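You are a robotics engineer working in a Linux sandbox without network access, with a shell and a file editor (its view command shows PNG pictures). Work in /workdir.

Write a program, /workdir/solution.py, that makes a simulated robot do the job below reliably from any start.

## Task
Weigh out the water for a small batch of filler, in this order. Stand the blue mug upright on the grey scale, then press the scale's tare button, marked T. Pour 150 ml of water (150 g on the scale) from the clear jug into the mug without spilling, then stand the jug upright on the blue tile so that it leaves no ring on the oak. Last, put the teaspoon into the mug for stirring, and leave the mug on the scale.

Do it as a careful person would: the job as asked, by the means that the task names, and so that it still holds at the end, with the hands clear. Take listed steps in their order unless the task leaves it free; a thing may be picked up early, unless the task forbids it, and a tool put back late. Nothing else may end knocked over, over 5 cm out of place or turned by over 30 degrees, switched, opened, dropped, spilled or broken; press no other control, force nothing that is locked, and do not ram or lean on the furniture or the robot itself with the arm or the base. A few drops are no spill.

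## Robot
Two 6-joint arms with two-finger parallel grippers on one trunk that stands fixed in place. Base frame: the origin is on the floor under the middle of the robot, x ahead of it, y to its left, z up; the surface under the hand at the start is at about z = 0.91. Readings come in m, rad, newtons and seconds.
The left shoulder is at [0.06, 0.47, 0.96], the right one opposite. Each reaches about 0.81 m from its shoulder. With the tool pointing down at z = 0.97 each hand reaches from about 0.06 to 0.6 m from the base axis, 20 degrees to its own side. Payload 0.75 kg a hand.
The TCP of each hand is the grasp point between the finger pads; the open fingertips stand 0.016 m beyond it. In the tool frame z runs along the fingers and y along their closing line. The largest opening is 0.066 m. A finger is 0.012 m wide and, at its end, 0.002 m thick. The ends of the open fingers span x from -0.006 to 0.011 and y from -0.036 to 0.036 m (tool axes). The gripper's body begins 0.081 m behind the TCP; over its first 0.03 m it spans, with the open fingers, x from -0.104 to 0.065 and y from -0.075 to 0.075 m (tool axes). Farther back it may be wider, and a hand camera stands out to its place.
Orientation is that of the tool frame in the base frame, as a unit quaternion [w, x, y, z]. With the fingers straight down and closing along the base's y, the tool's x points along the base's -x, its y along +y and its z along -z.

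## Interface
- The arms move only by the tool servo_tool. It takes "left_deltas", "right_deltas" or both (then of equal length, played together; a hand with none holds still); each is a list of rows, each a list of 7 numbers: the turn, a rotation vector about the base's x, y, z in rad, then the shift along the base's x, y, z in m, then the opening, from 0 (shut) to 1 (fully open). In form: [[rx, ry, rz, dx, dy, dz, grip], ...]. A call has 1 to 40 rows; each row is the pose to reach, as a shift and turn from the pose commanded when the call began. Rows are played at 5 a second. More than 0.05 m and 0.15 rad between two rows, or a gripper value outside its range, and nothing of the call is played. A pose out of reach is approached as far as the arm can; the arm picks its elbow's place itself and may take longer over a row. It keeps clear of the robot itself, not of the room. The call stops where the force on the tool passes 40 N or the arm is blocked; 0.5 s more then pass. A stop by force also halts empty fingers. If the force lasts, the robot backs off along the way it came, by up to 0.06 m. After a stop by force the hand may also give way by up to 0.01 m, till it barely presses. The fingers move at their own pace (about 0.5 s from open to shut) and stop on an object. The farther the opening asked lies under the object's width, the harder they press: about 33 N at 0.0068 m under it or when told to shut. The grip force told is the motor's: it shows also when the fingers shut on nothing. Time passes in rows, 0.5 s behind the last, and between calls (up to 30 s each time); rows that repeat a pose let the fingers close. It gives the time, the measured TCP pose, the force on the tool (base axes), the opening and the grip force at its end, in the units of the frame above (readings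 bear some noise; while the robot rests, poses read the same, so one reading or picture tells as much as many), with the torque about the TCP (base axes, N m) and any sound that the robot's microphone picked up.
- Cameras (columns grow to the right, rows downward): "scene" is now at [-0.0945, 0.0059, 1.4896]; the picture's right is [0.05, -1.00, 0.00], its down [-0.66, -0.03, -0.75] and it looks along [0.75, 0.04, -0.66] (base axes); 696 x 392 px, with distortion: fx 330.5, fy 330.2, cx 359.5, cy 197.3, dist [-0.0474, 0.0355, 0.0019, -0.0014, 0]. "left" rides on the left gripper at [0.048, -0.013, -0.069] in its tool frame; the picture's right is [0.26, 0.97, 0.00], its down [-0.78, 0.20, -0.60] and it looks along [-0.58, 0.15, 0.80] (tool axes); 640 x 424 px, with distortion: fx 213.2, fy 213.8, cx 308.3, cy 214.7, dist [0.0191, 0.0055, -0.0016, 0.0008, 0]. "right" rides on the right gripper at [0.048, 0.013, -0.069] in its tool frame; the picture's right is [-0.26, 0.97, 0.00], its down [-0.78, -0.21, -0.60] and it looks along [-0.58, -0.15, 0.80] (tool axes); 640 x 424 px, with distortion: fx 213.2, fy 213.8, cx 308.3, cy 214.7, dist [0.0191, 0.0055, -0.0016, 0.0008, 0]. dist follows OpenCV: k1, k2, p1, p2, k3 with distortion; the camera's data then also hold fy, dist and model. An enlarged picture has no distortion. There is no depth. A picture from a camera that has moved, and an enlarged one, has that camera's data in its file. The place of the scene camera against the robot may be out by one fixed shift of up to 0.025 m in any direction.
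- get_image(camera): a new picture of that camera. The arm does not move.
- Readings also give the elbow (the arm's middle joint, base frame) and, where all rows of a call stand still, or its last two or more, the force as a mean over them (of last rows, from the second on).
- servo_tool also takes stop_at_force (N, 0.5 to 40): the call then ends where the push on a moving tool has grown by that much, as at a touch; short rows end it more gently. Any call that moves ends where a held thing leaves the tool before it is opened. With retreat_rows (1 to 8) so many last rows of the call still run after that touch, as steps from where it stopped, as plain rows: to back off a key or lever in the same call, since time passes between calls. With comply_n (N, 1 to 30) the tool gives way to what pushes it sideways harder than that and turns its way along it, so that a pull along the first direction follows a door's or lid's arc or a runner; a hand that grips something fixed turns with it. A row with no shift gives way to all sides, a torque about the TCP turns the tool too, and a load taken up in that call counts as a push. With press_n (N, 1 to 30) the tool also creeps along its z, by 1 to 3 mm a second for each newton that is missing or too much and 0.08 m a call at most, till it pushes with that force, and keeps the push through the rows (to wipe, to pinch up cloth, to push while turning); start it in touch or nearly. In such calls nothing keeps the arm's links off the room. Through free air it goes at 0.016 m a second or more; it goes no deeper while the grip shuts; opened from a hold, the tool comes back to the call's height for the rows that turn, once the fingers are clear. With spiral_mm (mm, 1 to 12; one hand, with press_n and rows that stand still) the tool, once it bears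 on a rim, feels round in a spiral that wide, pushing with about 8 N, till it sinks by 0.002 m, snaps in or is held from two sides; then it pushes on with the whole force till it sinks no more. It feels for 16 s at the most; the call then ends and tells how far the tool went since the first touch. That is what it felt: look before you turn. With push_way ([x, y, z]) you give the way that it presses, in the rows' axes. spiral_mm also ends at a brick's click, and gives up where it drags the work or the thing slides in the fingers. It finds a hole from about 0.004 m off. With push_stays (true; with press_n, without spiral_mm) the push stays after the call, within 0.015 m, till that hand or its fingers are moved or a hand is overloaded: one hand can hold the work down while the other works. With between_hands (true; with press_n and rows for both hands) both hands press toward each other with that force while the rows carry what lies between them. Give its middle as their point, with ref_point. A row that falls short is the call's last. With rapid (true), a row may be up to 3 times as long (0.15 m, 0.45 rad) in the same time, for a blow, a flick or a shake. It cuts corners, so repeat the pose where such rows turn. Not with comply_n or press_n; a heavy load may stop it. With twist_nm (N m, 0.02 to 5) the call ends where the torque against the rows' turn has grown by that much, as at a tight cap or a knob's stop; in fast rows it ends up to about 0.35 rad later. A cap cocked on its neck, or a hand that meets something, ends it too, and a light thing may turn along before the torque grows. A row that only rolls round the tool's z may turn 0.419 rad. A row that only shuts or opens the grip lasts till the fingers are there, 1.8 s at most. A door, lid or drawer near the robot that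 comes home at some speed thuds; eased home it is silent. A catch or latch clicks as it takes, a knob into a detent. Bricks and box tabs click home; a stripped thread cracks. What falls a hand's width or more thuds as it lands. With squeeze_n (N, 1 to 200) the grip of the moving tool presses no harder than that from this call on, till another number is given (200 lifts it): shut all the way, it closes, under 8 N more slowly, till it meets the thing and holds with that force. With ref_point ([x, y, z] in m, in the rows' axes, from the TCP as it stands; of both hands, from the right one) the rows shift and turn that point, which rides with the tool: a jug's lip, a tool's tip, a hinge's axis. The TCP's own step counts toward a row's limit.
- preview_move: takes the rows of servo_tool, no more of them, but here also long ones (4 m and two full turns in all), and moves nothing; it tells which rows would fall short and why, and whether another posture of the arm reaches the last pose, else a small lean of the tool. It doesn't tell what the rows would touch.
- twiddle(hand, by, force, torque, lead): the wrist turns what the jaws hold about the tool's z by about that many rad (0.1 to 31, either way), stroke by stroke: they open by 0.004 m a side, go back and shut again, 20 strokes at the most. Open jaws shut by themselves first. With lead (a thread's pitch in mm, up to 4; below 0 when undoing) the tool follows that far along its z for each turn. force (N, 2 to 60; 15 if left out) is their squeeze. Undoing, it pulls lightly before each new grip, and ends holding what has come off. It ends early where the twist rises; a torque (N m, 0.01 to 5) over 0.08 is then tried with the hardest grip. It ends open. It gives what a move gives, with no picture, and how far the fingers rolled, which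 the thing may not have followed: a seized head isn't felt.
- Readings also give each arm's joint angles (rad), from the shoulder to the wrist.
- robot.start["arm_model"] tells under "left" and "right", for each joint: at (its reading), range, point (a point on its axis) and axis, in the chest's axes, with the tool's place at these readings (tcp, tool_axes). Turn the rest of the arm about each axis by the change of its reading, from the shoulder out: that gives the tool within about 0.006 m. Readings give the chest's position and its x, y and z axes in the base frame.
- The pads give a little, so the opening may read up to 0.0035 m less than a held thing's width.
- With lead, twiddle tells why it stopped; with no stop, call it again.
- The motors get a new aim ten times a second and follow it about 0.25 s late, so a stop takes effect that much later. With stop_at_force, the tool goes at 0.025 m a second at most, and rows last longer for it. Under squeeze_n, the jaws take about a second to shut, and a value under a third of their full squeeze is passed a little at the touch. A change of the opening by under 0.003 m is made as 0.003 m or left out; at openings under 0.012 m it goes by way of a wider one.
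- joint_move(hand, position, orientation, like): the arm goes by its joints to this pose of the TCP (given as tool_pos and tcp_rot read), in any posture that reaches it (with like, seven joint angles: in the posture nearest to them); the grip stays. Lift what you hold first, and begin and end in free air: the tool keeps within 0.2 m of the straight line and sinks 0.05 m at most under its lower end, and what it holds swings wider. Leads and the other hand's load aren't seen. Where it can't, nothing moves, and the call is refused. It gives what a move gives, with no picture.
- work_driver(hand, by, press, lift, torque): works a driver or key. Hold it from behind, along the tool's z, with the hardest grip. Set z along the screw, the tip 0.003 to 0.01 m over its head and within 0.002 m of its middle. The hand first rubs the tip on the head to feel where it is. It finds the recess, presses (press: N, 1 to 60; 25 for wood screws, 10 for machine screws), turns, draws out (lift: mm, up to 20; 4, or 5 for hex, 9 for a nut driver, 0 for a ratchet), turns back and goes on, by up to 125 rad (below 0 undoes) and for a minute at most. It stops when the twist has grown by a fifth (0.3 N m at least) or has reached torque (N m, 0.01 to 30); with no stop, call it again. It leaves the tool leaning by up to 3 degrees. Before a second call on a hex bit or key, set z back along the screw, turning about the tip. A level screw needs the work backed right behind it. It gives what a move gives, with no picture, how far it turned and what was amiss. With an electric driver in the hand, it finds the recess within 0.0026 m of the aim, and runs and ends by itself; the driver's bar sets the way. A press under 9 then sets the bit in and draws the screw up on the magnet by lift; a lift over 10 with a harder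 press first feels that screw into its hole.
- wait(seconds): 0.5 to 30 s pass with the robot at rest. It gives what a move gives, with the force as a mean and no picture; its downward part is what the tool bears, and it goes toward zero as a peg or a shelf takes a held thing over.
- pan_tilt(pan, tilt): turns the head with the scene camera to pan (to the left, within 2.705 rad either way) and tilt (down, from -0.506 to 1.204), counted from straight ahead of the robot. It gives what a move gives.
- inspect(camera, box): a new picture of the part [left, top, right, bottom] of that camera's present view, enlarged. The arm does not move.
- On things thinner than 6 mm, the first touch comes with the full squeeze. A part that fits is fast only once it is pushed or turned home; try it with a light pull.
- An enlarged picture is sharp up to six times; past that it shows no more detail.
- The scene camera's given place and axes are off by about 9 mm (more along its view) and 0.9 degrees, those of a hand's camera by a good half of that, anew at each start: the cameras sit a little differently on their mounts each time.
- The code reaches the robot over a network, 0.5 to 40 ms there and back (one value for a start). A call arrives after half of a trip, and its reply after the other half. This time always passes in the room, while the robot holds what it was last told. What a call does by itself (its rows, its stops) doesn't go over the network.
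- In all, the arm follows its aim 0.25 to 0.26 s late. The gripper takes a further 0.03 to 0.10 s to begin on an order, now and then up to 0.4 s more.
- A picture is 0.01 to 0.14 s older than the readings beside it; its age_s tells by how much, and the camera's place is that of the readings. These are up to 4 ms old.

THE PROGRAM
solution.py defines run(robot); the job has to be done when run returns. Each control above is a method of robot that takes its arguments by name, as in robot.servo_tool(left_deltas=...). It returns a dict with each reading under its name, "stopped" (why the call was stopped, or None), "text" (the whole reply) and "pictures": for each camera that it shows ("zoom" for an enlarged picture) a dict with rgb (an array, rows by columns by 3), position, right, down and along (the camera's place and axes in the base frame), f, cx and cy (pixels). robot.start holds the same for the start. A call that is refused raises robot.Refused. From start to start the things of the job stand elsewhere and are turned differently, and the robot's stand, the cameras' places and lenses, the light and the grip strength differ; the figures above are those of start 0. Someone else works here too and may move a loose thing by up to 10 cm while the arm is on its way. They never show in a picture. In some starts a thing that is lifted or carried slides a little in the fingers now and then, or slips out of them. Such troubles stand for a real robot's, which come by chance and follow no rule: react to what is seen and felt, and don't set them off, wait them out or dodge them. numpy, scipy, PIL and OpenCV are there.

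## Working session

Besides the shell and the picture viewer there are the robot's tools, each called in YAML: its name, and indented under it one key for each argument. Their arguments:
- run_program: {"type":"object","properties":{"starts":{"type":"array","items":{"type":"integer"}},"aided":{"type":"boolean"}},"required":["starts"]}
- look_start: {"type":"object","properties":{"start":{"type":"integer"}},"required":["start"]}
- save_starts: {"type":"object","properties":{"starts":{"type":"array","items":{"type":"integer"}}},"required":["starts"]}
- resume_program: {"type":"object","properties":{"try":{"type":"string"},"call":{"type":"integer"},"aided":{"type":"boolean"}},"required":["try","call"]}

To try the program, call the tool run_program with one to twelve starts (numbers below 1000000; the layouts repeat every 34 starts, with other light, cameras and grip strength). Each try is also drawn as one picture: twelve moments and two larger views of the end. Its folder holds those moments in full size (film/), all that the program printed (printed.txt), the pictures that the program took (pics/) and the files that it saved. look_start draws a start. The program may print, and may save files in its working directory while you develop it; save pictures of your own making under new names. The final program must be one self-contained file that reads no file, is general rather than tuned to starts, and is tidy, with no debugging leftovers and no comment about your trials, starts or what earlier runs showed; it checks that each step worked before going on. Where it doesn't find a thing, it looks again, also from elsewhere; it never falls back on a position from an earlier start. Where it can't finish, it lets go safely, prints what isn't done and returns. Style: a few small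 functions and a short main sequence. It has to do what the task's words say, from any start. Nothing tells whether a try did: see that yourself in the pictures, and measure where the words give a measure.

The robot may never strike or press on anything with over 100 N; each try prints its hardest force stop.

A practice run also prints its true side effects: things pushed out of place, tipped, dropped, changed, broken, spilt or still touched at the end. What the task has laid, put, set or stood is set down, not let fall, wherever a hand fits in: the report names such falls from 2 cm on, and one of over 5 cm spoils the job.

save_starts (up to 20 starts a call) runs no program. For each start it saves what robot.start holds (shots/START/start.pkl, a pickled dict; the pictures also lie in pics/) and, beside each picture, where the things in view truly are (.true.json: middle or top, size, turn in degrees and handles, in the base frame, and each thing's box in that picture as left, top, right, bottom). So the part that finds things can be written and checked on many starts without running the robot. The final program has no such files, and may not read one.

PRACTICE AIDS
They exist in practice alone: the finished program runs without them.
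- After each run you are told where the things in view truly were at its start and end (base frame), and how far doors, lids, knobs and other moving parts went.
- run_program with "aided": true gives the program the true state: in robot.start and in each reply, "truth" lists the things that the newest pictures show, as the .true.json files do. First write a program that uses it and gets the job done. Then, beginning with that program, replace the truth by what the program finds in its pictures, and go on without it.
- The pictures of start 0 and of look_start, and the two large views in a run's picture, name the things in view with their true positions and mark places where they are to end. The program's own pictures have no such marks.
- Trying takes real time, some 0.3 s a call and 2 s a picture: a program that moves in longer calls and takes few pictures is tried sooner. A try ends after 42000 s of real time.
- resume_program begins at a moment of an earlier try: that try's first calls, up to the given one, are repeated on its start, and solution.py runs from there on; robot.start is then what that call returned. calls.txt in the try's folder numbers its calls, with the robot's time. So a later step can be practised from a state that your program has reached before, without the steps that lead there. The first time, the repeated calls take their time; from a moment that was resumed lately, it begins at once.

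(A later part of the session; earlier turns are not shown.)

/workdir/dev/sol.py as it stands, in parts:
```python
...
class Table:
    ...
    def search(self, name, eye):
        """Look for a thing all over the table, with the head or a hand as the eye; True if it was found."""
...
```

```bash
cd /workdir; grep -HE "slid|slipped|askew" runs/*/printed.txt | sed -E 's#runs/##; s#/printed.txt:Trying to##' | cut -c1-120; echo; ls -d runs/0[2-9]*_start* | sed 's/.*start//' | sort -nu | wc -l; ls -d runs/0[2-9]*_start* | wc -l
cat > dev/t58.py <<'E'
import re,glob,numpy as np
# jumps of the true in-hand position between calls
for f in sorted(glob.glob('/workdir/runs/0[2-9]*_start*/log.txt')):
    last=None; name=''; since=0
    for l in open(f):
        if '>> take' in l: name=l.split()[2]; last=None; since=0
        m=re.search(r'^(\d+) servo_tool t([\d.]+).*w([\d.]+) H\[(.*?)\] t(\d+) f(\d+)',l)
        if m:
            H=np.array(m[4].split(),float); since+=1
            if last is None: t0=float(m[2])
            if last is not None and np.linalg.norm(H-last[0])>7: print(f[14:-8],name,'call',m[1],'nth',since,'dt %.0f'%(float(m[2])-t0),H-last[0],'tilt',last[1],'->',m[5],'foot',last[2],'->',m[6],'w',last[3],'->',m[3])
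            last=H,m[5],m[6],m[3]
E
python dev/t58.py
```

```text
002_start3/printed.txt:[{'name': 'mug', 'centre': [0.486, -0.212, 0.957], 'size': [0.116, 0.078, 0.095], 'yaw': -142.0, 
017_start10 stand the mug on the scale: the mug has slipped out of the right hand.
018_start10/printed.txt:the mug has slipped out of the right hand
022_start3 put the teaspoon into the mug: the spoon has slipped out of the right hand.
031_start34 put the teaspoon into the mug: the spoon has slipped out of the right hand.
035_start37 stand the mug on the scale: the mug has slid in the right hand.
035_start43 stand the mug on the scale: the mug has slipped out of the right hand.
035_start43 stand the mug on the scale: the mug has slid in the right hand.
035_start46/printed.txt:    raise Slid(f'the {self.load} has slid in the {self.side} hand')
035_start46/printed.txt:sol.Slid: the jug has slid in the left hand
036_start52 put the teaspoon into the mug: the spoon has slipped out of the left hand.
037_start69 stand the mug on the scale: the mug has slid in the right hand.
037_start71 put the teaspoon into the mug: the spoon has slipped out of the right hand.
039_start106 put the teaspoon into the mug: the spoon has slid in the left hand.
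039_start87 pour the water: the jug has slid in the left hand.

66
92
031_start34 spoon call 321 nth 4 dt 8 [ 72. -45. 111.] tilt 1 -> 176 foot 930 -> 907 w 7.3 -> 0.0
031_start34 spoon call 472 nth 4 dt 10 [-5. -5.  3.] tilt 18 -> 77 foot 937 -> 1050 w 6.7 -> 6.7
031_start34 spoon call 481 nth 8 dt 18 [ 11.   1. -15.] tilt 77 -> 96 foot 1037 -> 966 w 6.7 -> 1.4
031_start34 spoon call 482 nth 9 dt 18 [ 8.  1. -9.] tilt 96 -> 93 foot 966 -> 983 w 1.4 -> 1.7
033_start19 spoon call 403 nth 2 dt 8 [-4.  8.  4.] tilt 2 -> 83 foot 928 -> 1047 w 6.8 -> 6.8
034_start36 spoon call 381 nth 3 dt 9 [ -7. -12.   2.] tilt 0 -> 83 foot 931 -> 1059 w 6.6 -> 6.6
034_start37 spoon call 453 nth 3 dt 10 [-6. -7.  0.] tilt 18 -> 90 foot 923 -> 1060 w 6.5 -> 6.3
034_start38 spoon call 367 nth 3 dt 10 [  0. -21.  -6.] tilt 1 -> 90 foot 925 -> 1064 w 6.7 -> 6.7
034_start39 spoon call 368 nth 3 dt 10 [ 5.  4. -4.] tilt 1 -> 81 foot 927 -> 1059 w 6.6 -> 6.6
034_start40 spoon call 397 nth 3 dt 10 [ 2. -7.  0.] tilt 1 -> 75 foot 930 -> 1065 w 6.8 -> 6.8
034_start41 spoon call 433 nth 4 dt 10 [-11.   0.   3.] tilt 1 -> 91 foot 932 -> 1062 w 7.0 -> 6.6
034_start42 spoon call 453 nth 4 dt 9 [ -4. -11.  -6.] tilt 18 -> 105 foot 924 -> 1070 w 6.3 -> 6.3
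035_start37 mug call 53 nth 4 dt 5 [32. -1.  3.] tilt 0 -> 47 foot 958 -> 904 w 8.3 -> 10.7
035_start37 mug call 65 nth 9 dt 15 [ 7.  5. -5.] tilt 26 -> 25 foot 969 -> 973 w 9.7 -> 10.0
035_start37 mug call 69 nth 13 dt 19 [-6.  0.  5.] tilt 16 -> 12 foot 905 -> 905 w 9.5 -> 9.5
035_start43 mug call 133 nth 2 dt 3 [28.  1.  4.] tilt 2 -> 35 foot 930 -> 905 w 9.2 -> 11.8
035_start46 jug call 127 nth 3 dt 15 [19. -1. -9.] tilt 1 -> 23 foot 932 -> 908 w 7.0 -> 10.1
036_start38 spoon call 376 nth 3 dt 10 [ -1. -22.  -6.] tilt 1 -> 92 foot 929 -> 1071 w 6.7 -> 6.7
036_start38 spoon call 377 nth 4 dt 12 [ 7. -1.  1.] tilt 92 -> 96 foot 1071 -> 1058 w 6.7 -> 6.7
036_start41 spoon call 289 nth 3 dt 9 [-12.  -2.   2.] tilt 0 -> 90 foot 930 -> 1065 w 6.6 -> 6.6
036_start45 spoon call 277 nth 3 dt 7 [ 7. -5. -4.] tilt 1 -> 99 foot 929 -> 1065 w 6.9 -> 6.6
036_start51 spoon call 348 nth 3 dt 10 [ 3. 22.  3.] tilt 1 -> 77 foot 928 -> 1037 w 7.0 -> 7.0
036_start52 spoon call 288 nth 4 dt 4 [-17.   6.  94.] tilt 0 -> 5 foot 929 -> 909 w 7.0 -> 0.0
036_start52 spoon call 325 nth 3 dt 8 [ 8. -1. -5.] tilt 6 -> 76 foot 927 -> 1060 w 6.7 -> 6.7
036_start53 spoon call 359 nth 2 dt 8 [-4.  8.  4.] tilt 1 -> 82 foot 928 -> 1053 w 6.8 -> 6.8
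036_start72 jug call 394 nth 5 dt 6 [4. 3. 5.] tilt 0 -> 2 foot 941 -> 936 w 4.6 -> 4.6
036_start72 spoon call 510 nth 3 dt 8 [-13. -34.  11.] tilt 1 -> 95 foot 926 -> 1061 w 7.0 -> 7.0
039_start104 spoon call 250 nth 3 dt 9 [ -8. -12.   1.] tilt 1 -> 82 foot 931 -> 1055 w 6.7 -> 6.7
039_start105 spoon call 268 nth 3 dt 10 [ -4. -15.  -4.] tilt 1 -> 73 foot 931 -> 1059 w 6.6 -> 6.6
039_start106 spoon call 442 nth 3 dt 10 [  1. -23.  -4.] tilt 19 -> 94 foot 924 -> 1076 w 6.7 -> 6.7
039_start106 spoon call 449 nth 6 dt 22 [21. 28. 12.] tilt 97 -> 91 foot 1051 -> 1065 w 6.7 -> 6.7
039_start106 spoon call 450 nth 7 dt 26 [-36. -40.   1.] tilt 91 -> 100 foot 1065 -> 1042 w 6.7 -> 6.7
039_start106 spoon call 466 nth 17 dt 43 [ 7. 54.  5.] tilt 99 -> 90 foot 1040 -> 900 w 1.3 -> 1.6
039_start106 spoon call 504 nth 41 dt 69 [-4. 12.  0.] tilt 90 -> 89 foot 917 -> 900 w 1.3 -> 1.3
039_start106 spoon call 548 nth 67 dt 104 [  8. -39.  11.] tilt 91 -> 100 foot 900 -> 1077 w 1.3 -> 1.3
039_start82 spoon call 225 nth 3 dt 10 [ 9.  8. -3.] tilt 0 -> 104 foot 927 -> 1067 w 6.6 -> 6.6
039_start83 jug call 225 nth 23 dt 33 [6. 1. 4.] tilt 13 -> 3 foot 970 -> 974 w 4.5 -> 4.5
039_start83 spoon call 357 nth 2 dt 7 [6. 5. 2.] tilt 1 -> 83 foot 931 -> 1057 w 6.7 -> 6.4
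039_start85 spoon call 297 nth 3 dt 10 [ 9. 20.  2.] tilt 1 -> 75 foot 930 -> 1041 w 7.0 -> 7.0
039_start85 spoon call 298 nth 4 dt 12 [-10.   2.   0.] tilt 75 -> 84 foot 1041 -> 1059 w 7.0 -> 7.0
039_start86 spoon call 237 nth 4 dt 9 [ 8.  0. -5.] tilt 2 -> 78 foot 929 -> 1063 w 6.6 -> 6.6
039_start87 jug call 183 nth 3 dt 6 [ 42.  -3. -36.] tilt 1 -> 68 foot 933 -> 946 w 5.9 -> 11.3
```

```bash
cd /workdir; awk '/STEP put the/{f=1} f' runs/039_start106/log.txt | grep -vE 'inspect|get_image|-- locate' | cut -c1-190 | head -135
```

```text
   == STEP put the teaspoon into the mug wall 662 cpu 68
   CHECKPOINT add_spoon 391
   -- match mug 0.64
   -- update mug True (623 1 928 y-142 t0)
   -- match spoon 0.7
   -- update spoon True (461 70 910 y-68 t0)
   >> take spoon
394 servo_tool t429.5 l n40 p[ 433.5  105.  1016.1] F[-12.4  12.6  -4.1] w30.4
395 servo_tool t430.2 l n1 p[ 433.9  104.3 1016.4] F[-16.5  17.7  -8.7] w30.4
396 servo_tool t430.9 l n1 p[ 437.7  104.7 1021.3] F[ 3.5 -3.6 -5.2] w30.4
397 servo_tool t431.7 l n1 p[ 440.6  105.7 1028.5] F[-0.2  0.4 -8. ] w30.4
   -- register  n85 [-3.8  0.1 -0.2 11.6 -4.5  2.1]
   -- match spoon 0.55
   -- match spoon 0.69
400 servo_tool t434.9 l n8 p[437.9  95.3 963.1] F[ 2.6 -3.7  6.7] w30.4
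401 servo_tool t435.6 l n1 p[439.1  95.  957.8] F[-14.   14.7  -3.2] w30.4
   -- register  n0 [ -1.   -1.9   1.6  22.3 -11.1   5.8]
   -- match spoon 0.08
   -- match spoon 0.05
   >> recover
   >> release
404 servo_tool t437.2 l n1 p[439.5  94.6 957.7] F[ 0.8 -1.7  1.5] w30.4
405 servo_tool t439.3 l n8 p[ 440.5   99.8 1021.5] F[-5.5  5.6 -9.1] w30.4
406 servo_tool t447.9 l n40 p[ 282.7  523.7 1194.6] F[8.6 0.9 9. ] w30.4
407 servo_tool t448.6 l n1 p[ 282.1  524.3 1197.9] F[ -2.2  -2.4 -10.4] w30.4
408 servo_tool t449.8 r n3 p[ 279.3 -509.3 1203. ] F[ -4.1   3.8 -11.5] w0.0
   -- match scale 0.84
   -- update scale True (662 -12 910 y-7 t0)
   -- match tile 0.91
   -- update tile True (735 349 910 y142 t0)
   -- match cup 0.87
   -- update cup True (847 -102 910 y174 t0)
   -- match spoon 0.06
   -- update spoon True (403 53 910 y-65 t0)
   -- match mug 0.65
   -- update mug True (623 1 928 y-142 t0)
   -- match jug 0.64
   -- update jug True (737 353 918 y173 t0)
   -- match mug 0.65
   -- update mug True (623 1 928 y-142 t0)
   -- match spoon 0.69
   -- update spoon True (403 53 910 y-64 t0)
   >> take spoon
418 servo_tool t459.7 l n37 p[ 374.8   88.1 1030.6] F[-10.4  15.8  -7.6] w30.4
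   -- register  n46 [ 0.  -1.3 -3.2 -1.6 -4.4  7.1]
   -- match spoon 0.58
   -- match spoon 0.6
421 servo_tool t462.6 l n7 p[377.5  77.  960. ] F[ 1.7 -3.1  7. ] w30.4
422 servo_tool t463.4 l n1 p[378.1  77.8 957.2] F[-1.   0.8  5.7] w30.4
423 servo_tool t464.1 l n1 p[379.8  77.7 958.2] F[-2.6  3.6 -5.1] w30.4
424 servo_tool t464.8 l n1 p[379.7  75.2 959.9] F[ 5.  -7.2 -2.5] w30.4
425 servo_tool t465.6 l n1 p[378.9  78.  958.8] F[ 11.8 -13.8   0.5] w30.4
   -- register  n41 [ 0.3 -2.1 -3.1  3.2 -9.   8.3]
   -- match spoon 0.61
   -- match spoon 0.72
428 servo_tool t467.9 l n4 p[379.5  75.8 941. ] F[ 2.9 -2.3  6.5] w30.4
429 servo_tool t468.6 l n1 p[379.8  75.  938.4] F[ 1.4 -1.9  7.2] w30.4
430 servo_tool t469.3 l n1 p[379.5  75.6 931.5] F[ 2.7 -2.3  6.7] w30.4
431 servo_tool t470.1 l n1 p[378.7  75.6 927.2] F[ 3.6 -3.1  6.1] w30.4
432 servo_tool t470.8 l n1 p[378.7  75.2 923.9] F[ 3.8 -4.3 11.1] w30.4
433 servo_tool t471.6 l n1 p[378.8  75.2 923.9] F[-1.8  2.5 11.9] w30.4
   -- descend [-0.5  1.4 -3.   2.9  1.1  6.4]
434 servo_tool t472.3 l n1 p[378.3  75.4 923.9] F[-6.9  8.4 -4.2] w30.4
   -- register  n38 [  3.   -2.7  -6.1 -15.1  -9.4  11.1]
   -- match spoon 0.62
   -- match spoon 0.64
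437 servo_tool t474.0 l n1 p[378.8  75.  924.1] F[ 2.1 -3.3  2.1] w6.7
438 servo_tool t475.2 l n3 p[379.1  76.2 937.8] F[-0.7  1.  -8.6] w6.7 H[-24   2  10] t19 f918
439 servo_tool t476.1 l n1 p[379.5  76.5 943.5] F[ 12.8 -17.7   0.2] w6.7 H[-25   3  11] t19 f924
   -- track 0 (402 56 926 y-63 t1) ERR [-4.7  1.1 -2.6] yaw -61 tilt 20
442 servo_tool t485.4 l n40 p[ 575.5   -7.3 1166.3] F[-13.4   8.2  -0.6] w6.7 H[-24 -20   7] t94 f1076
443 servo_tool t486.5 l n3 p[ 591.4   -6.9 1144.6] F[ 3.9 -0.7  4.6] w6.7 H[-21 -21   7] t97 f1055
444 servo_tool t487.2 l n1 p[ 591.1   -7.3 1140.4] F[ 1.8 -1.2  4.4] w6.7 H[-21 -22   7] t97 f1051
   -- register  n30 [-4.1 -3.2  3.7  8.7 20.6 -2.1]
   -- match mug 0.63
   -- match mug None
   -- track 30 (616 5 1119 y126 t82) ERR [-15.3   7.   -0. ] yaw -81 tilt 97
449 servo_tool t497.0 l n40 p[ 606.1   -2.2 1094.4] F[-7.9 10.5  0.6] w6.7 H[ 0  6 19] t91 f1065
450 servo_tool t500.9 l n17 p[ 592.4  -25.3 1144.4] F[ 9.  -7.1  1.9] w6.7 H[-36 -34  20] t100 f1042
451 servo_tool t501.7 l n1 p[ 592.1  -26.8 1149.8] F[ 10.6 -13.2  -0.5] w6.7 H[-36 -36  19] t103 f1050
452 servo_tool t502.4 l n1 p[ 592.2  -26.6 1149.6] F[ 11.4 -12.6  -1.9] w6.7 H[-35 -36  20] t103 f1051
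453 servo_tool t503.1 l n1 p[ 592.6  -25.7 1148.6] F[-2.   3.8 -5.9] w6.7 H[-36 -36  20] t102 f1049
454 servo_tool t503.9 l n1 p[ 592.1  -26.2 1151.9] F[ 0.2  0.6 -5.1] w6.7 H[-35 -36  20] t103 f1053
   -- register  n0 [-8.4 -4.6  4.2 -3.9  4.9 -1.7]
   -- match mug 0.69
   -- match mug None
   -- track 0 (632 -3 1121 y156 t90) ERR [-19.    1.1  -2.7] yaw -38 tilt 103
459 servo_tool t505.9 l n1 p[ 591.6  -26.3 1153.8] F[ 1.5 -1.  -4.3] w6.7 H[-36 -36  19] t103 f1055
460 servo_tool t507.6 l n4 p[ 587.9  -27.9 1131.7] F[ 2.7 -3.   4. ] w6.4 H[-35 -37  19] t103 f1033
461 servo_tool t508.6 l n1 p[ 589.5  -27.3 1129.9] F[-9.7 10.6  1.3] w6.4 H[-35 -37  20] t103 f1031
462 servo_tool t510.0 l n4 p[ 587.9  -29.4 1104.5] F[ 1.7 -1.7  4.5] w1.3 H[-34 -36  17] t100 f1004
463 servo_tool t511.5 l n5 p[ 596.2  -27.  1141.1] F[-1.3 -0.4 -7.2] w1.3 H[-35 -34  17] t99 f1040
   >> recover
   >> put_back
   -- track 85 (660 -14 1100 y-25 t139) ERR [ 10.3  -9.9 -16.3] yaw -92 tilt 99
   >> set_down
466 servo_tool t518.5 l n30 p[353.4  99.5 920.8] F[ 3.  -2.1  8.4] w1.6 H[-28  20  22] t90 f900
467 servo_tool t519.3 l n1 p[355.9  93.4 919.9] F[-6.8 11.   8.8] w1.3 H[-28  21  23] t90 f900
   -- track 0 (402 53 931 y-64 t0) ERR [  0.3 -14.   13.4] yaw -54 tilt 90
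470 servo_tool t520.4 l n1 p[356.6  91.6 919.5] F[ 2.3  2.3 14.4] w1.3 H[-28  21  23] t90 f900
471 servo_tool t521.1 l n1 p[356.6  91.8 919.6] F[ 2.   1.6 14.6] w1.3 H[-28  21  23] t90 f900
472 servo_tool t521.9 l n1 p[356.8  91.6 920. ] F[ 0.2  2.4 17.6] w1.3 H[-28  21  23] t91 f900
473 servo_tool t522.6 l n1 p[356.7  91.6 919.7] F[ 1.   3.5 24.9] w1.3 H[-28  21  23] t91 f900
474 servo_tool t523.4 l n1 p[356.9  91.7 919.9] F[ 1.1  0.5 25.7] w1.3 H[-28  21  23] t91 f900
475 servo_tool t524.1 l n1 p[356.5  91.8 919.8] F[ 2.1 -0.2 31.6] w1.3 H[-28  21  24] t91 f900
476 servo_tool t525.2 l n1 p[356.2  91.7 919.3] F[-3.7  1.1 -0.8] w1.3 H[-28  22  24] t91 f900 STOP stopped in row 1 (left hand): the force on the tool passed its limit at 41 N (the readings
   >> recover
   >> put_back
   -- track 0 (402 51 933 y-64 t2) ERR [ -0.8 -13.9  14.6] yaw -54 tilt 91
   >> set_down
479 servo_tool t526.9 l n4 p[357.7  91.3 920.5] F[-0.6 -0.7 19.4] w1.3 H[-27  20  24] t91 f901
480 servo_tool t527.8 l n1 p[357.4  91.6 920.2] F[ 15.8 -15.   22.8] w1.3 H[-27  20  24] t91 f901
481 servo_tool t528.6 l n1 p[357.   92.7 920. ] F[ 17.2 -16.1  20.6] w1.3 H[-28  20  24] t91 f901
482 servo_tool t529.3 l n1 p[356.3  93.6 920.7] F[ 11.7 -10.6  23.5] w1.3 H[-27  21  24] t91 f901
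483 servo_tool t530.1 l n1 p[356.1  93.9 920.5] F[ 12.6 -11.6  28.5] w1.3 H[-27  21  24] t91 f901
484 servo_tool t530.8 l n1 p[356.1  94.  920.5] F[ 8.2 -7.3 29.6] w1.3 H[-27  21  24] t91 f901
   -- track 0 (403 54 932 y-64 t0) ERR [  0.5 -14.4  14.7] yaw -54 tilt 91
487 servo_tool t531.9 l n1 p[355.9  94.4 919.6] F[ 7.  -2.4 35.5] w1.3 H[-28  21  23] t91 f901
488 servo_tool t532.9 l n1 p[356.1  93.3 920.1] F[ 0.4 -2.3  1.5] w1.3 H[-28  22  23] t91 f901 STOP stopped in row 1 (left hand): the force on the tool passed its limit at 56 N (the readings
   >> recover
   >> put_back
   -- track 0 (402 53 932 y-64 t1) ERR [ -0.9 -14.2  14.5] yaw -54 tilt 90
   >> set_down
491 servo_tool t534.6 l n4 p[356.5  94.4 920.3] F[ 0.1  2.9 30.7] w1.3 H[-27  20  24] t90 f901
   -- track 0 (403 54 931 y-64 t1) ERR [  1.2 -13.9  14.4] yaw -54 tilt 90
494 servo_tool t536.0 l n1 p[355.8  94.3 919.6] F[-4.4  3.1 -1.3] w1.3 H[-28  21  23] t90 f901 STOP stopped in row 1 (left hand): the force on the tool passed its limit at 44 N (the readings
   >> recover
   >> put_back
   -- track 28 (402 55 920 y-64 t14) ERR [  0.5 -14.5   2.2] yaw -54 tilt 90
497 servo_tool t537.5 l n3 p[354.7  97.1 920.9] F[ 3.6 -2.  12.2] w1.3 H[-27  20  24] t90 f902
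498 servo_tool t538.2 l n1 p[353.7  98.2 920.8] F[ 3.1 -0.9  5. ] w1.3 H[-27  20  23] t90 f903
499 servo_tool t539.0 l n1 p[352.4  96.9 920.7] F[ 6.9 -5.6  1.1] w1.3 H[-27  19  23] t90 f903
500 servo_tool t539.7 l n1 p[352.6  97.3 922.9] F[-0.6 -0.5 -7.6] w1.3 H[-27  20  24] t90 f905
501 servo_tool t540.5 l n1 p[354.4  94.6 936.1] F[-1.  -1.8 -6.2] w1.3 H[-28  20  24] t90 f917
   -- track 0 (400 56 937 y-64 t14) ERR [  0.5 -14.    2.3] yaw -54 tilt 90
```

```bash
cd /workdir && ls && wc -l parts/*.py && cat parts/p1.py
```

```text
dev
parts
pics
runs
shots
solution.py
start0
  117 parts/p1.py
  218 parts/p2.py
  244 parts/p3.py
  173 parts/p4.py
  283 parts/p5.py
  213 parts/p6.py
  397 parts/p7.py
 1645 total
"""Weigh out the water for a batch of filler.

The head camera maps the table, each hand's camera tells where that hand truly is in the map, and
every move is planned against the map. The pour is steered by reading the scale's display.
Poses are 4x4 matrices; a thing's frame stands at its foot, with x along its handle or length.
"""
import time
from contextlib import suppress
from itertools import islice, product

import cv2
import numpy as np
from scipy.linalg import block_diag
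from scipy.spatial.transform import Rotation

TARGET = 150  # grams of water
TILT_STEP = 0.026  # rad by which the jug is tilted between two readings
EBB = 11  # grams a second that go on flowing while the jug is held still
AFTERFLOW = 6.5  # grams that arrive while it is tipped back
TABLE = 0.91
TURN = 2 * np.pi
RADIUS = dict(mug=0.039, jug=0.0425, cup=0.0435)
HEIGHT = dict(mug=0.095, jug=0.12, cup=0.113, scale=0.018, tile=0.008, spoon=0.014)
HALF = dict(scale=(0.085, 0.11), tile=(0.075, 0.0375), spoon=(0.07, 0.015))
BASE = dict(mug='scale', jug='tile', spoon='scale')
WEIGHT = dict(mug=2.9, jug=3.5, spoon=0.2)
BUTTON = np.array([0.055, -0.086, 0.021])
DISPLAY = np.array([0.0, -0.085, 0.018])


class Trouble(Exception):
    """A step can't be finished."""


class Stopped(Trouble):
    """The robot has cut a move short."""


class Slid(Trouble):
    """The load has moved in the fingers."""


# ------------------------------------------------------------------------------------- geometry

def rot(axis, angle):
    """The pose turned about x, y or z."""
    i, j = dict(x=(1, 2), y=(2, 0), z=(0, 1))[axis]
    pose = np.eye(4)
    pose[i, i] = pose[j, j] = np.cos(angle)
    pose[j, i], pose[i, j] = np.sin(angle), -np.sin(angle)
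    return pose


def shift(x=0.0, y=0.0, z=0.0):
    pose = np.eye(4)
    pose[:3, 3] = x, y, z
    return pose


def inv(pose):
    return np.linalg.inv(pose)


def flat(x, y, yaw, z=TABLE):
    return shift(x, y, z) @ rot('z', yaw)


def heading(vector):
    return np.arctan2(vector[1], vector[0])


def put(pose, points):
    return np.asarray(points) @ pose[:3, :3].T + pose[:3, 3]


def nudge(pose, step):
    """The pose shifted by step[:3] and turned about its own origin by step[3:], in base axes."""
    moved = shift(*(pose[:3, 3] + step[:3]))
    moved[:3, :3] = cv2.Rodrigues(np.array(step[3:6], float))[0] @ pose[:3, :3]
    return moved


def gap(start, end):
    """The step that nudges start into end."""
    turn = Rotation.from_matrix(end[:3, :3] @ start[:3, :3].T)
    return np.r_[end[:3, 3] - start[:3, 3], turn.as_rotvec()]


def size(vector):
    return np.linalg.norm(vector, axis=-1)


def arc(radius, z, count, first=0.0, last=TURN):
    angles = np.linspace(first, last, count)
    return np.c_[radius * np.cos(angles), radius * np.sin(angles), np.full(count, z)]


def grid(*axes):
    return np.array(list(product(*axes)), float)


def through(corners, step):
    """Evenly spaced points on the polyline through the corners."""
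    corners = np.asarray(corners, float)
    run = np.r_[0, np.cumsum(size(np.diff(corners, axis=0)))]
    marks = np.linspace(0, run[-1], max(2, round(run[-1] / step) + 1))
    return np.stack([np.interp(marks, run, column) for column in corners.T], 1)


def outline(length, width, corner, z, step):
    """A rectangle with rounded corners, counter-clockwise."""
    bends = [arc(corner, z, 5, k * TURN / 4, (k + 1) * TURN / 4)
             + [sx * (length / 2 - corner), sy * (width / 2 - corner), 0]
             for k, (sx, sy) in enumerate([(1, 1), (-1, 1), (-1, -1), (1, -1)])]
    return through(np.vstack(bends + [bends[0][:1]]), step)
```

```bash
cd /workdir && cat parts/p5.py
```

```text
def skin(name):
    """Points all over a thing, in its own frame."""
    if name == 'spoon':
        return np.vstack([SPOON_BOWL[::3], SPOON_SIDE[::3] * [1, 0, 1]])
    foot, top = WALL[name]
    rings = [arc(foot + (top - foot) * k + 0.001, HEIGHT[name] * k, 17) for k in np.linspace(0, 1, 9)]
    return np.vstack(rings + [HANDLE[name][::2] * [1.07, 1, 1]])


SKIN = {name: skin(name) for name in ('mug', 'jug', 'spoon')}


class Arm:
    """One arm. Its poses are true poses in the map; it makes up for its own drift, sag and friction."""

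    def __init__(self, robot, side, table):
        self.robot, self.side, self.table = robot, side, table
        self.sent = self.reading()
        self.goal, self.sag, self.slack = solve(side, self.sent), np.zeros(6), np.zeros(6)
        self.drift, self.offset = Drift(side), np.zeros(6)
        self.opening, self.load, self.hold = self.width(), None, np.eye(4)
        self.home, self.wide = None, View(robot.start['pictures'][side])
        self.wide.camera = inv(self.sent) @ self.wide.camera
        self.mount = find_mount(self.wide, self.opening)
        table.arms.append(self)

    def other(self):
        return next(arm for arm in self.table.arms if arm is not self)

    def read(self, name):
        return self.table.reply[f'{self.side}_{name}']

    def width(self):
        return self.read('grip_width')

    def reading(self):
        pose = shift(*self.read('tool_pos'))
        pose[:3, :3] = Rotation.from_quat(np.roll(self.read('tcp_rot'), -1)).as_matrix()
        return pose

    def pose(self, joints=None):
        joints = solve(self.side, self.reading()) if joints is None else joints
        return nudge(links(self.side, joints)[2], self.drift.mean(joints))

    def joints_for(self, pose):
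        rough = solve(self.side, nudge(pose, -self.offset), REACH)
        return solve(self.side, nudge(pose, -self.drift.mean(rough)), REACH)

    def balls(self, pose=None, opening=None):
        """Balls that enclose the fingers (the first eight), the hand and the forearm."""
        pose, opening = self.pose() if pose is None else pose, self.width() if opening is None else opening
        fingers = FINGER + [0, opening / 2, 0, 0]
        local = np.vstack([fingers, fingers * [1, -1, 1, 1], GRIPPER])
        elbow, wrist, _ = links(self.side, solve(self.side, pose))
        forearm = np.c_[np.linspace(wrist[:3, 3], elbow[:3, 3], 7)[1:], np.full(6, 0.04)]
        return np.vstack([np.c_[put(pose, local[:, :3]), local[:, 3]], forearm])

    def ease(self, poses):
        """How far these poses lie within the arm's reach and its joints' limits, a radian counting as 0.1 m."""
        poses = [nudge(pose, -self.offset) for pose in poses]
        joints = np.array([solve(self.side, pose, REACH) for pose in poses])
        spare = REACH - max(size(wrist_of(self.side, pose)) for pose in poses)
        limits = np.c_[np.delete((joints - LOWEST) * [1, 1, 1, 1, 2.5, 1], 2, 1), HIGHEST - joints]
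        return min(max(spare - 0.01, min(spare, spare / 3)), 0.1 * limits.min())

    def room(self, poses, things, opening, touched=(), load=None, hold=None):
        """The least margin over these poses, up to 0.035 m. Fingers and load may meet what is touched."""
        least = min(self.ease(poses), 0.035)
        if least < -0.01:
            return least
        balls = np.array([self.balls(pose, opening) for pose in poses])
        ends, rest = balls[:, :8].reshape(-1, 4), balls[:, 8:].reshape(-1, 4)
        if load:
            points = np.vstack([put(pose @ hold, SKIN[load]) for pose in poses])
            ends = np.vstack([ends, np.c_[points, np.zeros(len(points))]])
        low = rest if 'table' in touched else np.vstack([ends, rest])
        things = dict(without(things, load), trunk=flat(-0.05, 0, 0))
        return min(least, clearance(rest, things), clearance(ends, without(things, *touched)),
                   (low[:, 2] - low[:, 3]).min() - TABLE)

    def play(self, goals, push=0.0, stops=2):
        """Move through these joint positions, bearing down with push newtons.

        A vessel is carried in short stretches, since a change of the opening tells that it has slid.
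        Near full stretch friction alone can trip the force limit; there the move goes on after so many stops.
        """
        aims, lift, stride = [self.sent], WEIGHT.get(self.load, 0) - push, 3 if self.load in RADIUS else 40
        for goal in goals:
            self.slack, self.goal = np.clip(self.slack + 4 * (goal - self.goal), -FRICTION, FRICTION), goal
            lead = self.sag + self.slack + lift * levers(self.side, goal)[2] / STIFFNESS
            joints = np.clip(goal + lead, LOWEST - 0.03, HIGHEST + 0.02)
            aims += between(aims[-1], links(self.side, joints)[2], 0.045, 0.14)
        for first in range(1, len(aims), stride):
            part, width = aims[first:first + stride], self.width()
            rows = [np.r_[np.roll(gap(self.sent, aim), 3), min(1, self.opening / WIDEST)].tolist() for aim in part]
            reply = self.table.reply = self.robot.servo_tool(**{self.side + '_deltas': rows})
            self.sent, stopped = part[-1], reply['stopped'] or ('out of reach' if 'out of reach' in reply['text'] else '')
            if stopped:
                self.sent = self.reading()
                self.relax()
            if self.load and (self.width() < 0.001 or 'left the' in stopped):
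                name, self.load = self.load, None
                self.relax()
                raise Trouble(f'the {name} has slipped out of the {self.side} hand')
            if self.load and abs(self.width() - width) > 0.0012:
                self.relax()
                raise Slid(f'the {self.load} has slid in the {self.side} hand')
            if 'force' in stopped and stops and size(wrist_of(self.side, self.sent)) > REACH - 0.025:
                return self.play(goals[size(np.array(goals) - self.goal).argmin():], push, stops - 1)
            if stopped:
                raise Stopped(f'the {self.side} arm was {stopped}')

    def descend(self, pose, push=0.0):
        """Come down from just above a pose until the hand or its load bears; a halt higher up may be mere friction."""
        self.follow([shift(z=0.014) @ pose], 0.006)
        try:
            halts = 0
            for height in np.arange(0.006, -0.036, -0.004):
                before = self.reading()[2, 3]
                self.play([self.joints_for(shift(z=height) @ pose)], stops=int(height > 0))
                firm = self.read('force')[2] > 15
                halts = halts + 1 if before - self.reading()[2, 3] < (0.0028 if firm else 0.0012) else 0
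                if height < 0 and halts > max(self.pose()[2, 3] - pose[2, 3], 0) / 0.003:
                    break
            if push:
                self.play([self.goal], push, 0)
        except (Stopped, Slid):
            if self.pose()[2, 3] > pose[2, 3] + 0.01:
                raise

    def relax(self):
        """Take the place where the arm is as its goal."""
        self.goal, self.slack = solve(self.side, self.reading()), np.zeros(6)

    def settle(self, within=0.0015):
        """Work off what the soft joints still lack of their goal."""
        for _ in range(5):
            miss = gap(self.reading(), links(self.side, self.goal)[2])
            if size(miss[:3]) < within and size(miss[3:]) < 10 * within:
                return
            lack = self.goal - solve(self.side, self.reading())
            onward = self.slack * np.sign(lack) > 0.8 * FRICTION
            self.sag = np.clip(self.sag + 0.9 * lack * (onward | (np.abs(lack) > FRICTION)), -0.09, 0.09)
            self.slack = np.where(np.abs(lack) > 0.002, np.sign(lack) * FRICTION, self.slack)
            self.play([self.goal])

    def follow(self, poses, step=0.015, within=0.0015):
        """Move on straight lines through these poses."""
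        way = [self.pose(self.goal)]
        for pose in poses:
            way += between(way[-1], pose, step, 4 * step)
        self.play([self.joints_for(pose) for pose in way[1:]])
        self.settle(within)

    def ways_to(self, target):
        """Ways to a pose, lower ones first. A vessel stays upright on them; the spoon rises away from the edge."""
        start = self.pose(self.goal)
        for slope, rise in product((0.8, 0) if self.load == 'spoon' else [0], (0, 0.004, 0.025, 0.05, 0.08, 0.12, 0.16)):
            ends, top = [], max(start[2, 3], target[2, 3]) + rise
            for pose in (start, target):
                lift = min(top - pose[2, 3], 0.02 * (rise > 0) + 2 * rise)
                aside = target[:2, 3] - pose[:2, 3] if slope else SHOULDER[self.side][:2] - pose[:2, 3]
                ends.append(shift(*((slope or 0.35) * lift * aside / (size(aside) + 1e-9)), lift) @ pose)
            if self.load in RADIUS:
                across = between(*ends, 0.015, 0.06)
            else:
                first, last = (np.clip(self.joints_for(pose), LOWEST + 0.1, HIGHEST - 0.1) for pose in ends)
                count = int(max(np.abs(last - first)[:3].sum() / 0.07, np.abs(last - first).max() / 0.12)) + 2
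                across = [self.pose(joints) for joints in np.linspace(first, last, count)]
            yield between(start, ends[0]) * (rise > 0) + across + between(ends[1], target)

    def travel(self, target, within=0.003):
        """Go to a pose by the lowest way that keeps clear of everything; a load needs less room below."""
        def room(poses):
            hold = self.hold @ shift(z=0.01)
            return self.room(poses, self.table.things, max(self.width(), self.opening), (), self.load, hold)

        enough = min(0.028, room([self.pose(self.goal)]), room([target])) - 0.004
        best = (-1, None)
        for way in self.ways_to(target):
            goals = [self.joints_for(pose) for pose in way]
            if np.abs(np.diff([self.goal] + goals, axis=0)).max() < 0.5:
                best = max(best, (room(way), goals), key=lambda entry: entry[0])
            if best[0] > enough:
                break
        if best[0] < min(enough, 0.004):
            raise Trouble(f'the {self.side} arm has no clear way')
        self.play(best[1])
        self.settle(within)

    def grip(self, opening):
        self.opening = opening
        self.play([self.goal])

    def park(self):
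        side = np.sign(SHOULDER[self.side][1])
        self.travel(tool([0.3, 0.52 * side, 1.175], 0.15 * side, 1.25), 0.02)

    def view(self, box=None, finest=1e4):
        """A picture from the hand's camera, or an enlarged part of it, with the fingers and the other arm masked."""
        if box is None:
            view = View(self.robot.get_image(camera=self.side)['pictures'][self.side])
        else:
            view = View(self.robot.inspect(camera=self.side, box=box)['pictures']['zoom'], finest)
        view.camera = self.mount
        for side, stretch in product((-1, 1), (((0, 0.005), (0.03, 0.017)), ((0.03, 0.017), (0.05, 0.04), (0.075, 0.05)))):
            view.hide([[0.0025 + across * (0.007 + flare * back), side * (self.width() / 2 + out), 0.018 - back]
                       for back, thick in stretch for out, flare in ((-0.002, 0.25), (thick, 0.05)) for across in (-1, 1)])
        view.camera = self.pose() @ self.mount
        view.hide_balls(self.other().balls())
        return view

    def zoom(self, points, name=None, finest=450):
        self.wide.camera = self.pose() @ self.mount
        view = self.view(self.wide.box_round(points), finest)
        view.oak = self.wide.oak
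        return view

    def look(self):
        """Find the hand's true pose from what its camera sees of the map. Gives the picture."""
        view, joints = self.view(), solve(self.side, self.reading())
        bare = view.mask.copy()
        if self.load:
            view.hide(hull_of(self.load, self.pose() @ self.hold, 0.006))
        motion, spread, matches = register([view], self.table.things, self.pose()[:3, 3], self.drift.covariance(joints))
        if matches >= 50:
            error = gap(self.reading(), inv(motion) @ self.pose())
            self.drift.add(joints, error, 16 * spread + np.diag([0.0008] * 3 + [0.003] * 3) ** 2)
            self.offset = self.drift.mean(joints) * [1, 1, 1, 0, 0, 0]
        view.camera, view.mask, self.wide = self.pose() @ self.mount, bare, view
        view.find_oak()
        return view

    def vessel_hold(self):
        """How the vessel sits in the hand, from its camera and the head's; it may have swung down."""
        own, hold, most = self.look(), self.hold, 22
        pose, guess = self.pose(), self.pose() @ self.hold
        head, pivot = self.table.zoom(hull_of(self.load, guess, 0.05)), put(pose, [0, 0, 0.005])
        ray, hinge = (pivot - head.camera[:3, 3]) / size(pivot - head.camera[:3, 3]), pose[:3, 1]
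        spread = block_diag(0.004 ** 2 * (np.eye(3) - 0.7 * np.outer(ray, ray)),
                            0.045 ** 2 * (np.eye(3) + 4 * np.outer(hinge, hinge)))
        down = hinge * np.sign(np.cross(guess[:3, 3] - pivot, [0, 0, -1]) @ hinge)
        for swing in (0, 0.25, 0.5, 0.8):
            swung = nudge(shift(*pivot), np.r_[0, 0, 0, swing * down]) @ shift(*-pivot) @ guess
            motion, _, matches = register([head, own], {self.load: swung}, pivot, spread)
            if matches > most:
                most, hold = 1.15 * matches, inv(pose) @ motion @ swung
        return hold

    def spoon_hold(self):
        """How the spoon sits in the hand: as before, unless its camera clearly shows it slid or swung."""
        view, pinch = self.view(), shift(put(inv(self.hold), TIP[:3, 3])[0])
        view.camera, view.mask = self.mount, 0 * view.mask
        moves = grid(np.arange(-6, 13) * 0.002, (-0.001, 0, 0.001), (0, 0.003, 0.006), np.arange(-3, 12) * 0.08)
        holds = [self.hold @ pinch @ shift(*move[:3]) @ rot('y', move[3]) @ inv(pinch) for move in moves]
        scores = view.agreement(*view.trace(np.array([edges_of('spoon', hold, view.camera) for hold in holds])), 1.5, 0.1)
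        slight = (np.abs(moves[:, 0]) < 0.007) & (np.abs(moves[:, 3]) < 0.17)
        return holds[scores.argmax()] if scores.max() > scores[slight].max() + 0.035 else self.hold

    def track(self):
        """Bring the load's place in the hand up to date. Gives how far it has moved."""
        before, self.hold = self.hold, self.spoon_hold() if self.load == 'spoon' else self.vessel_hold()
        return size(put(self.hold, SKIN[self.load]) - put(before, SKIN[self.load])).max()

    def check_hold(self):
        if self.track() > 0.028:
            raise Slid(f'the {self.load} has slid in the {self.side} hand')

    def headroom(self):
        """How far the load hangs over the table, the scale and the tile."""
        points = put(self.pose() @ self.hold, SKIN[self.load])
        bases = {name: self.table.things[name] for name in BASE.values()}
        return min(points[:, 2].min() - TABLE, clearance(np.c_[points, np.zeros(len(points))], bases))

    def hoist(self):
        """Lift the load clear of what is under it, also if it gives in the fingers meanwhile."""
        for _ in range(3):
            if self.headroom() < 0.01:
                with suppress(Slid):
                    self.follow([shift(z=0.022 - max(self.headroom(), 0)) @ self.pose(self.goal)], 0.008, 0.003)
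                self.track()
```

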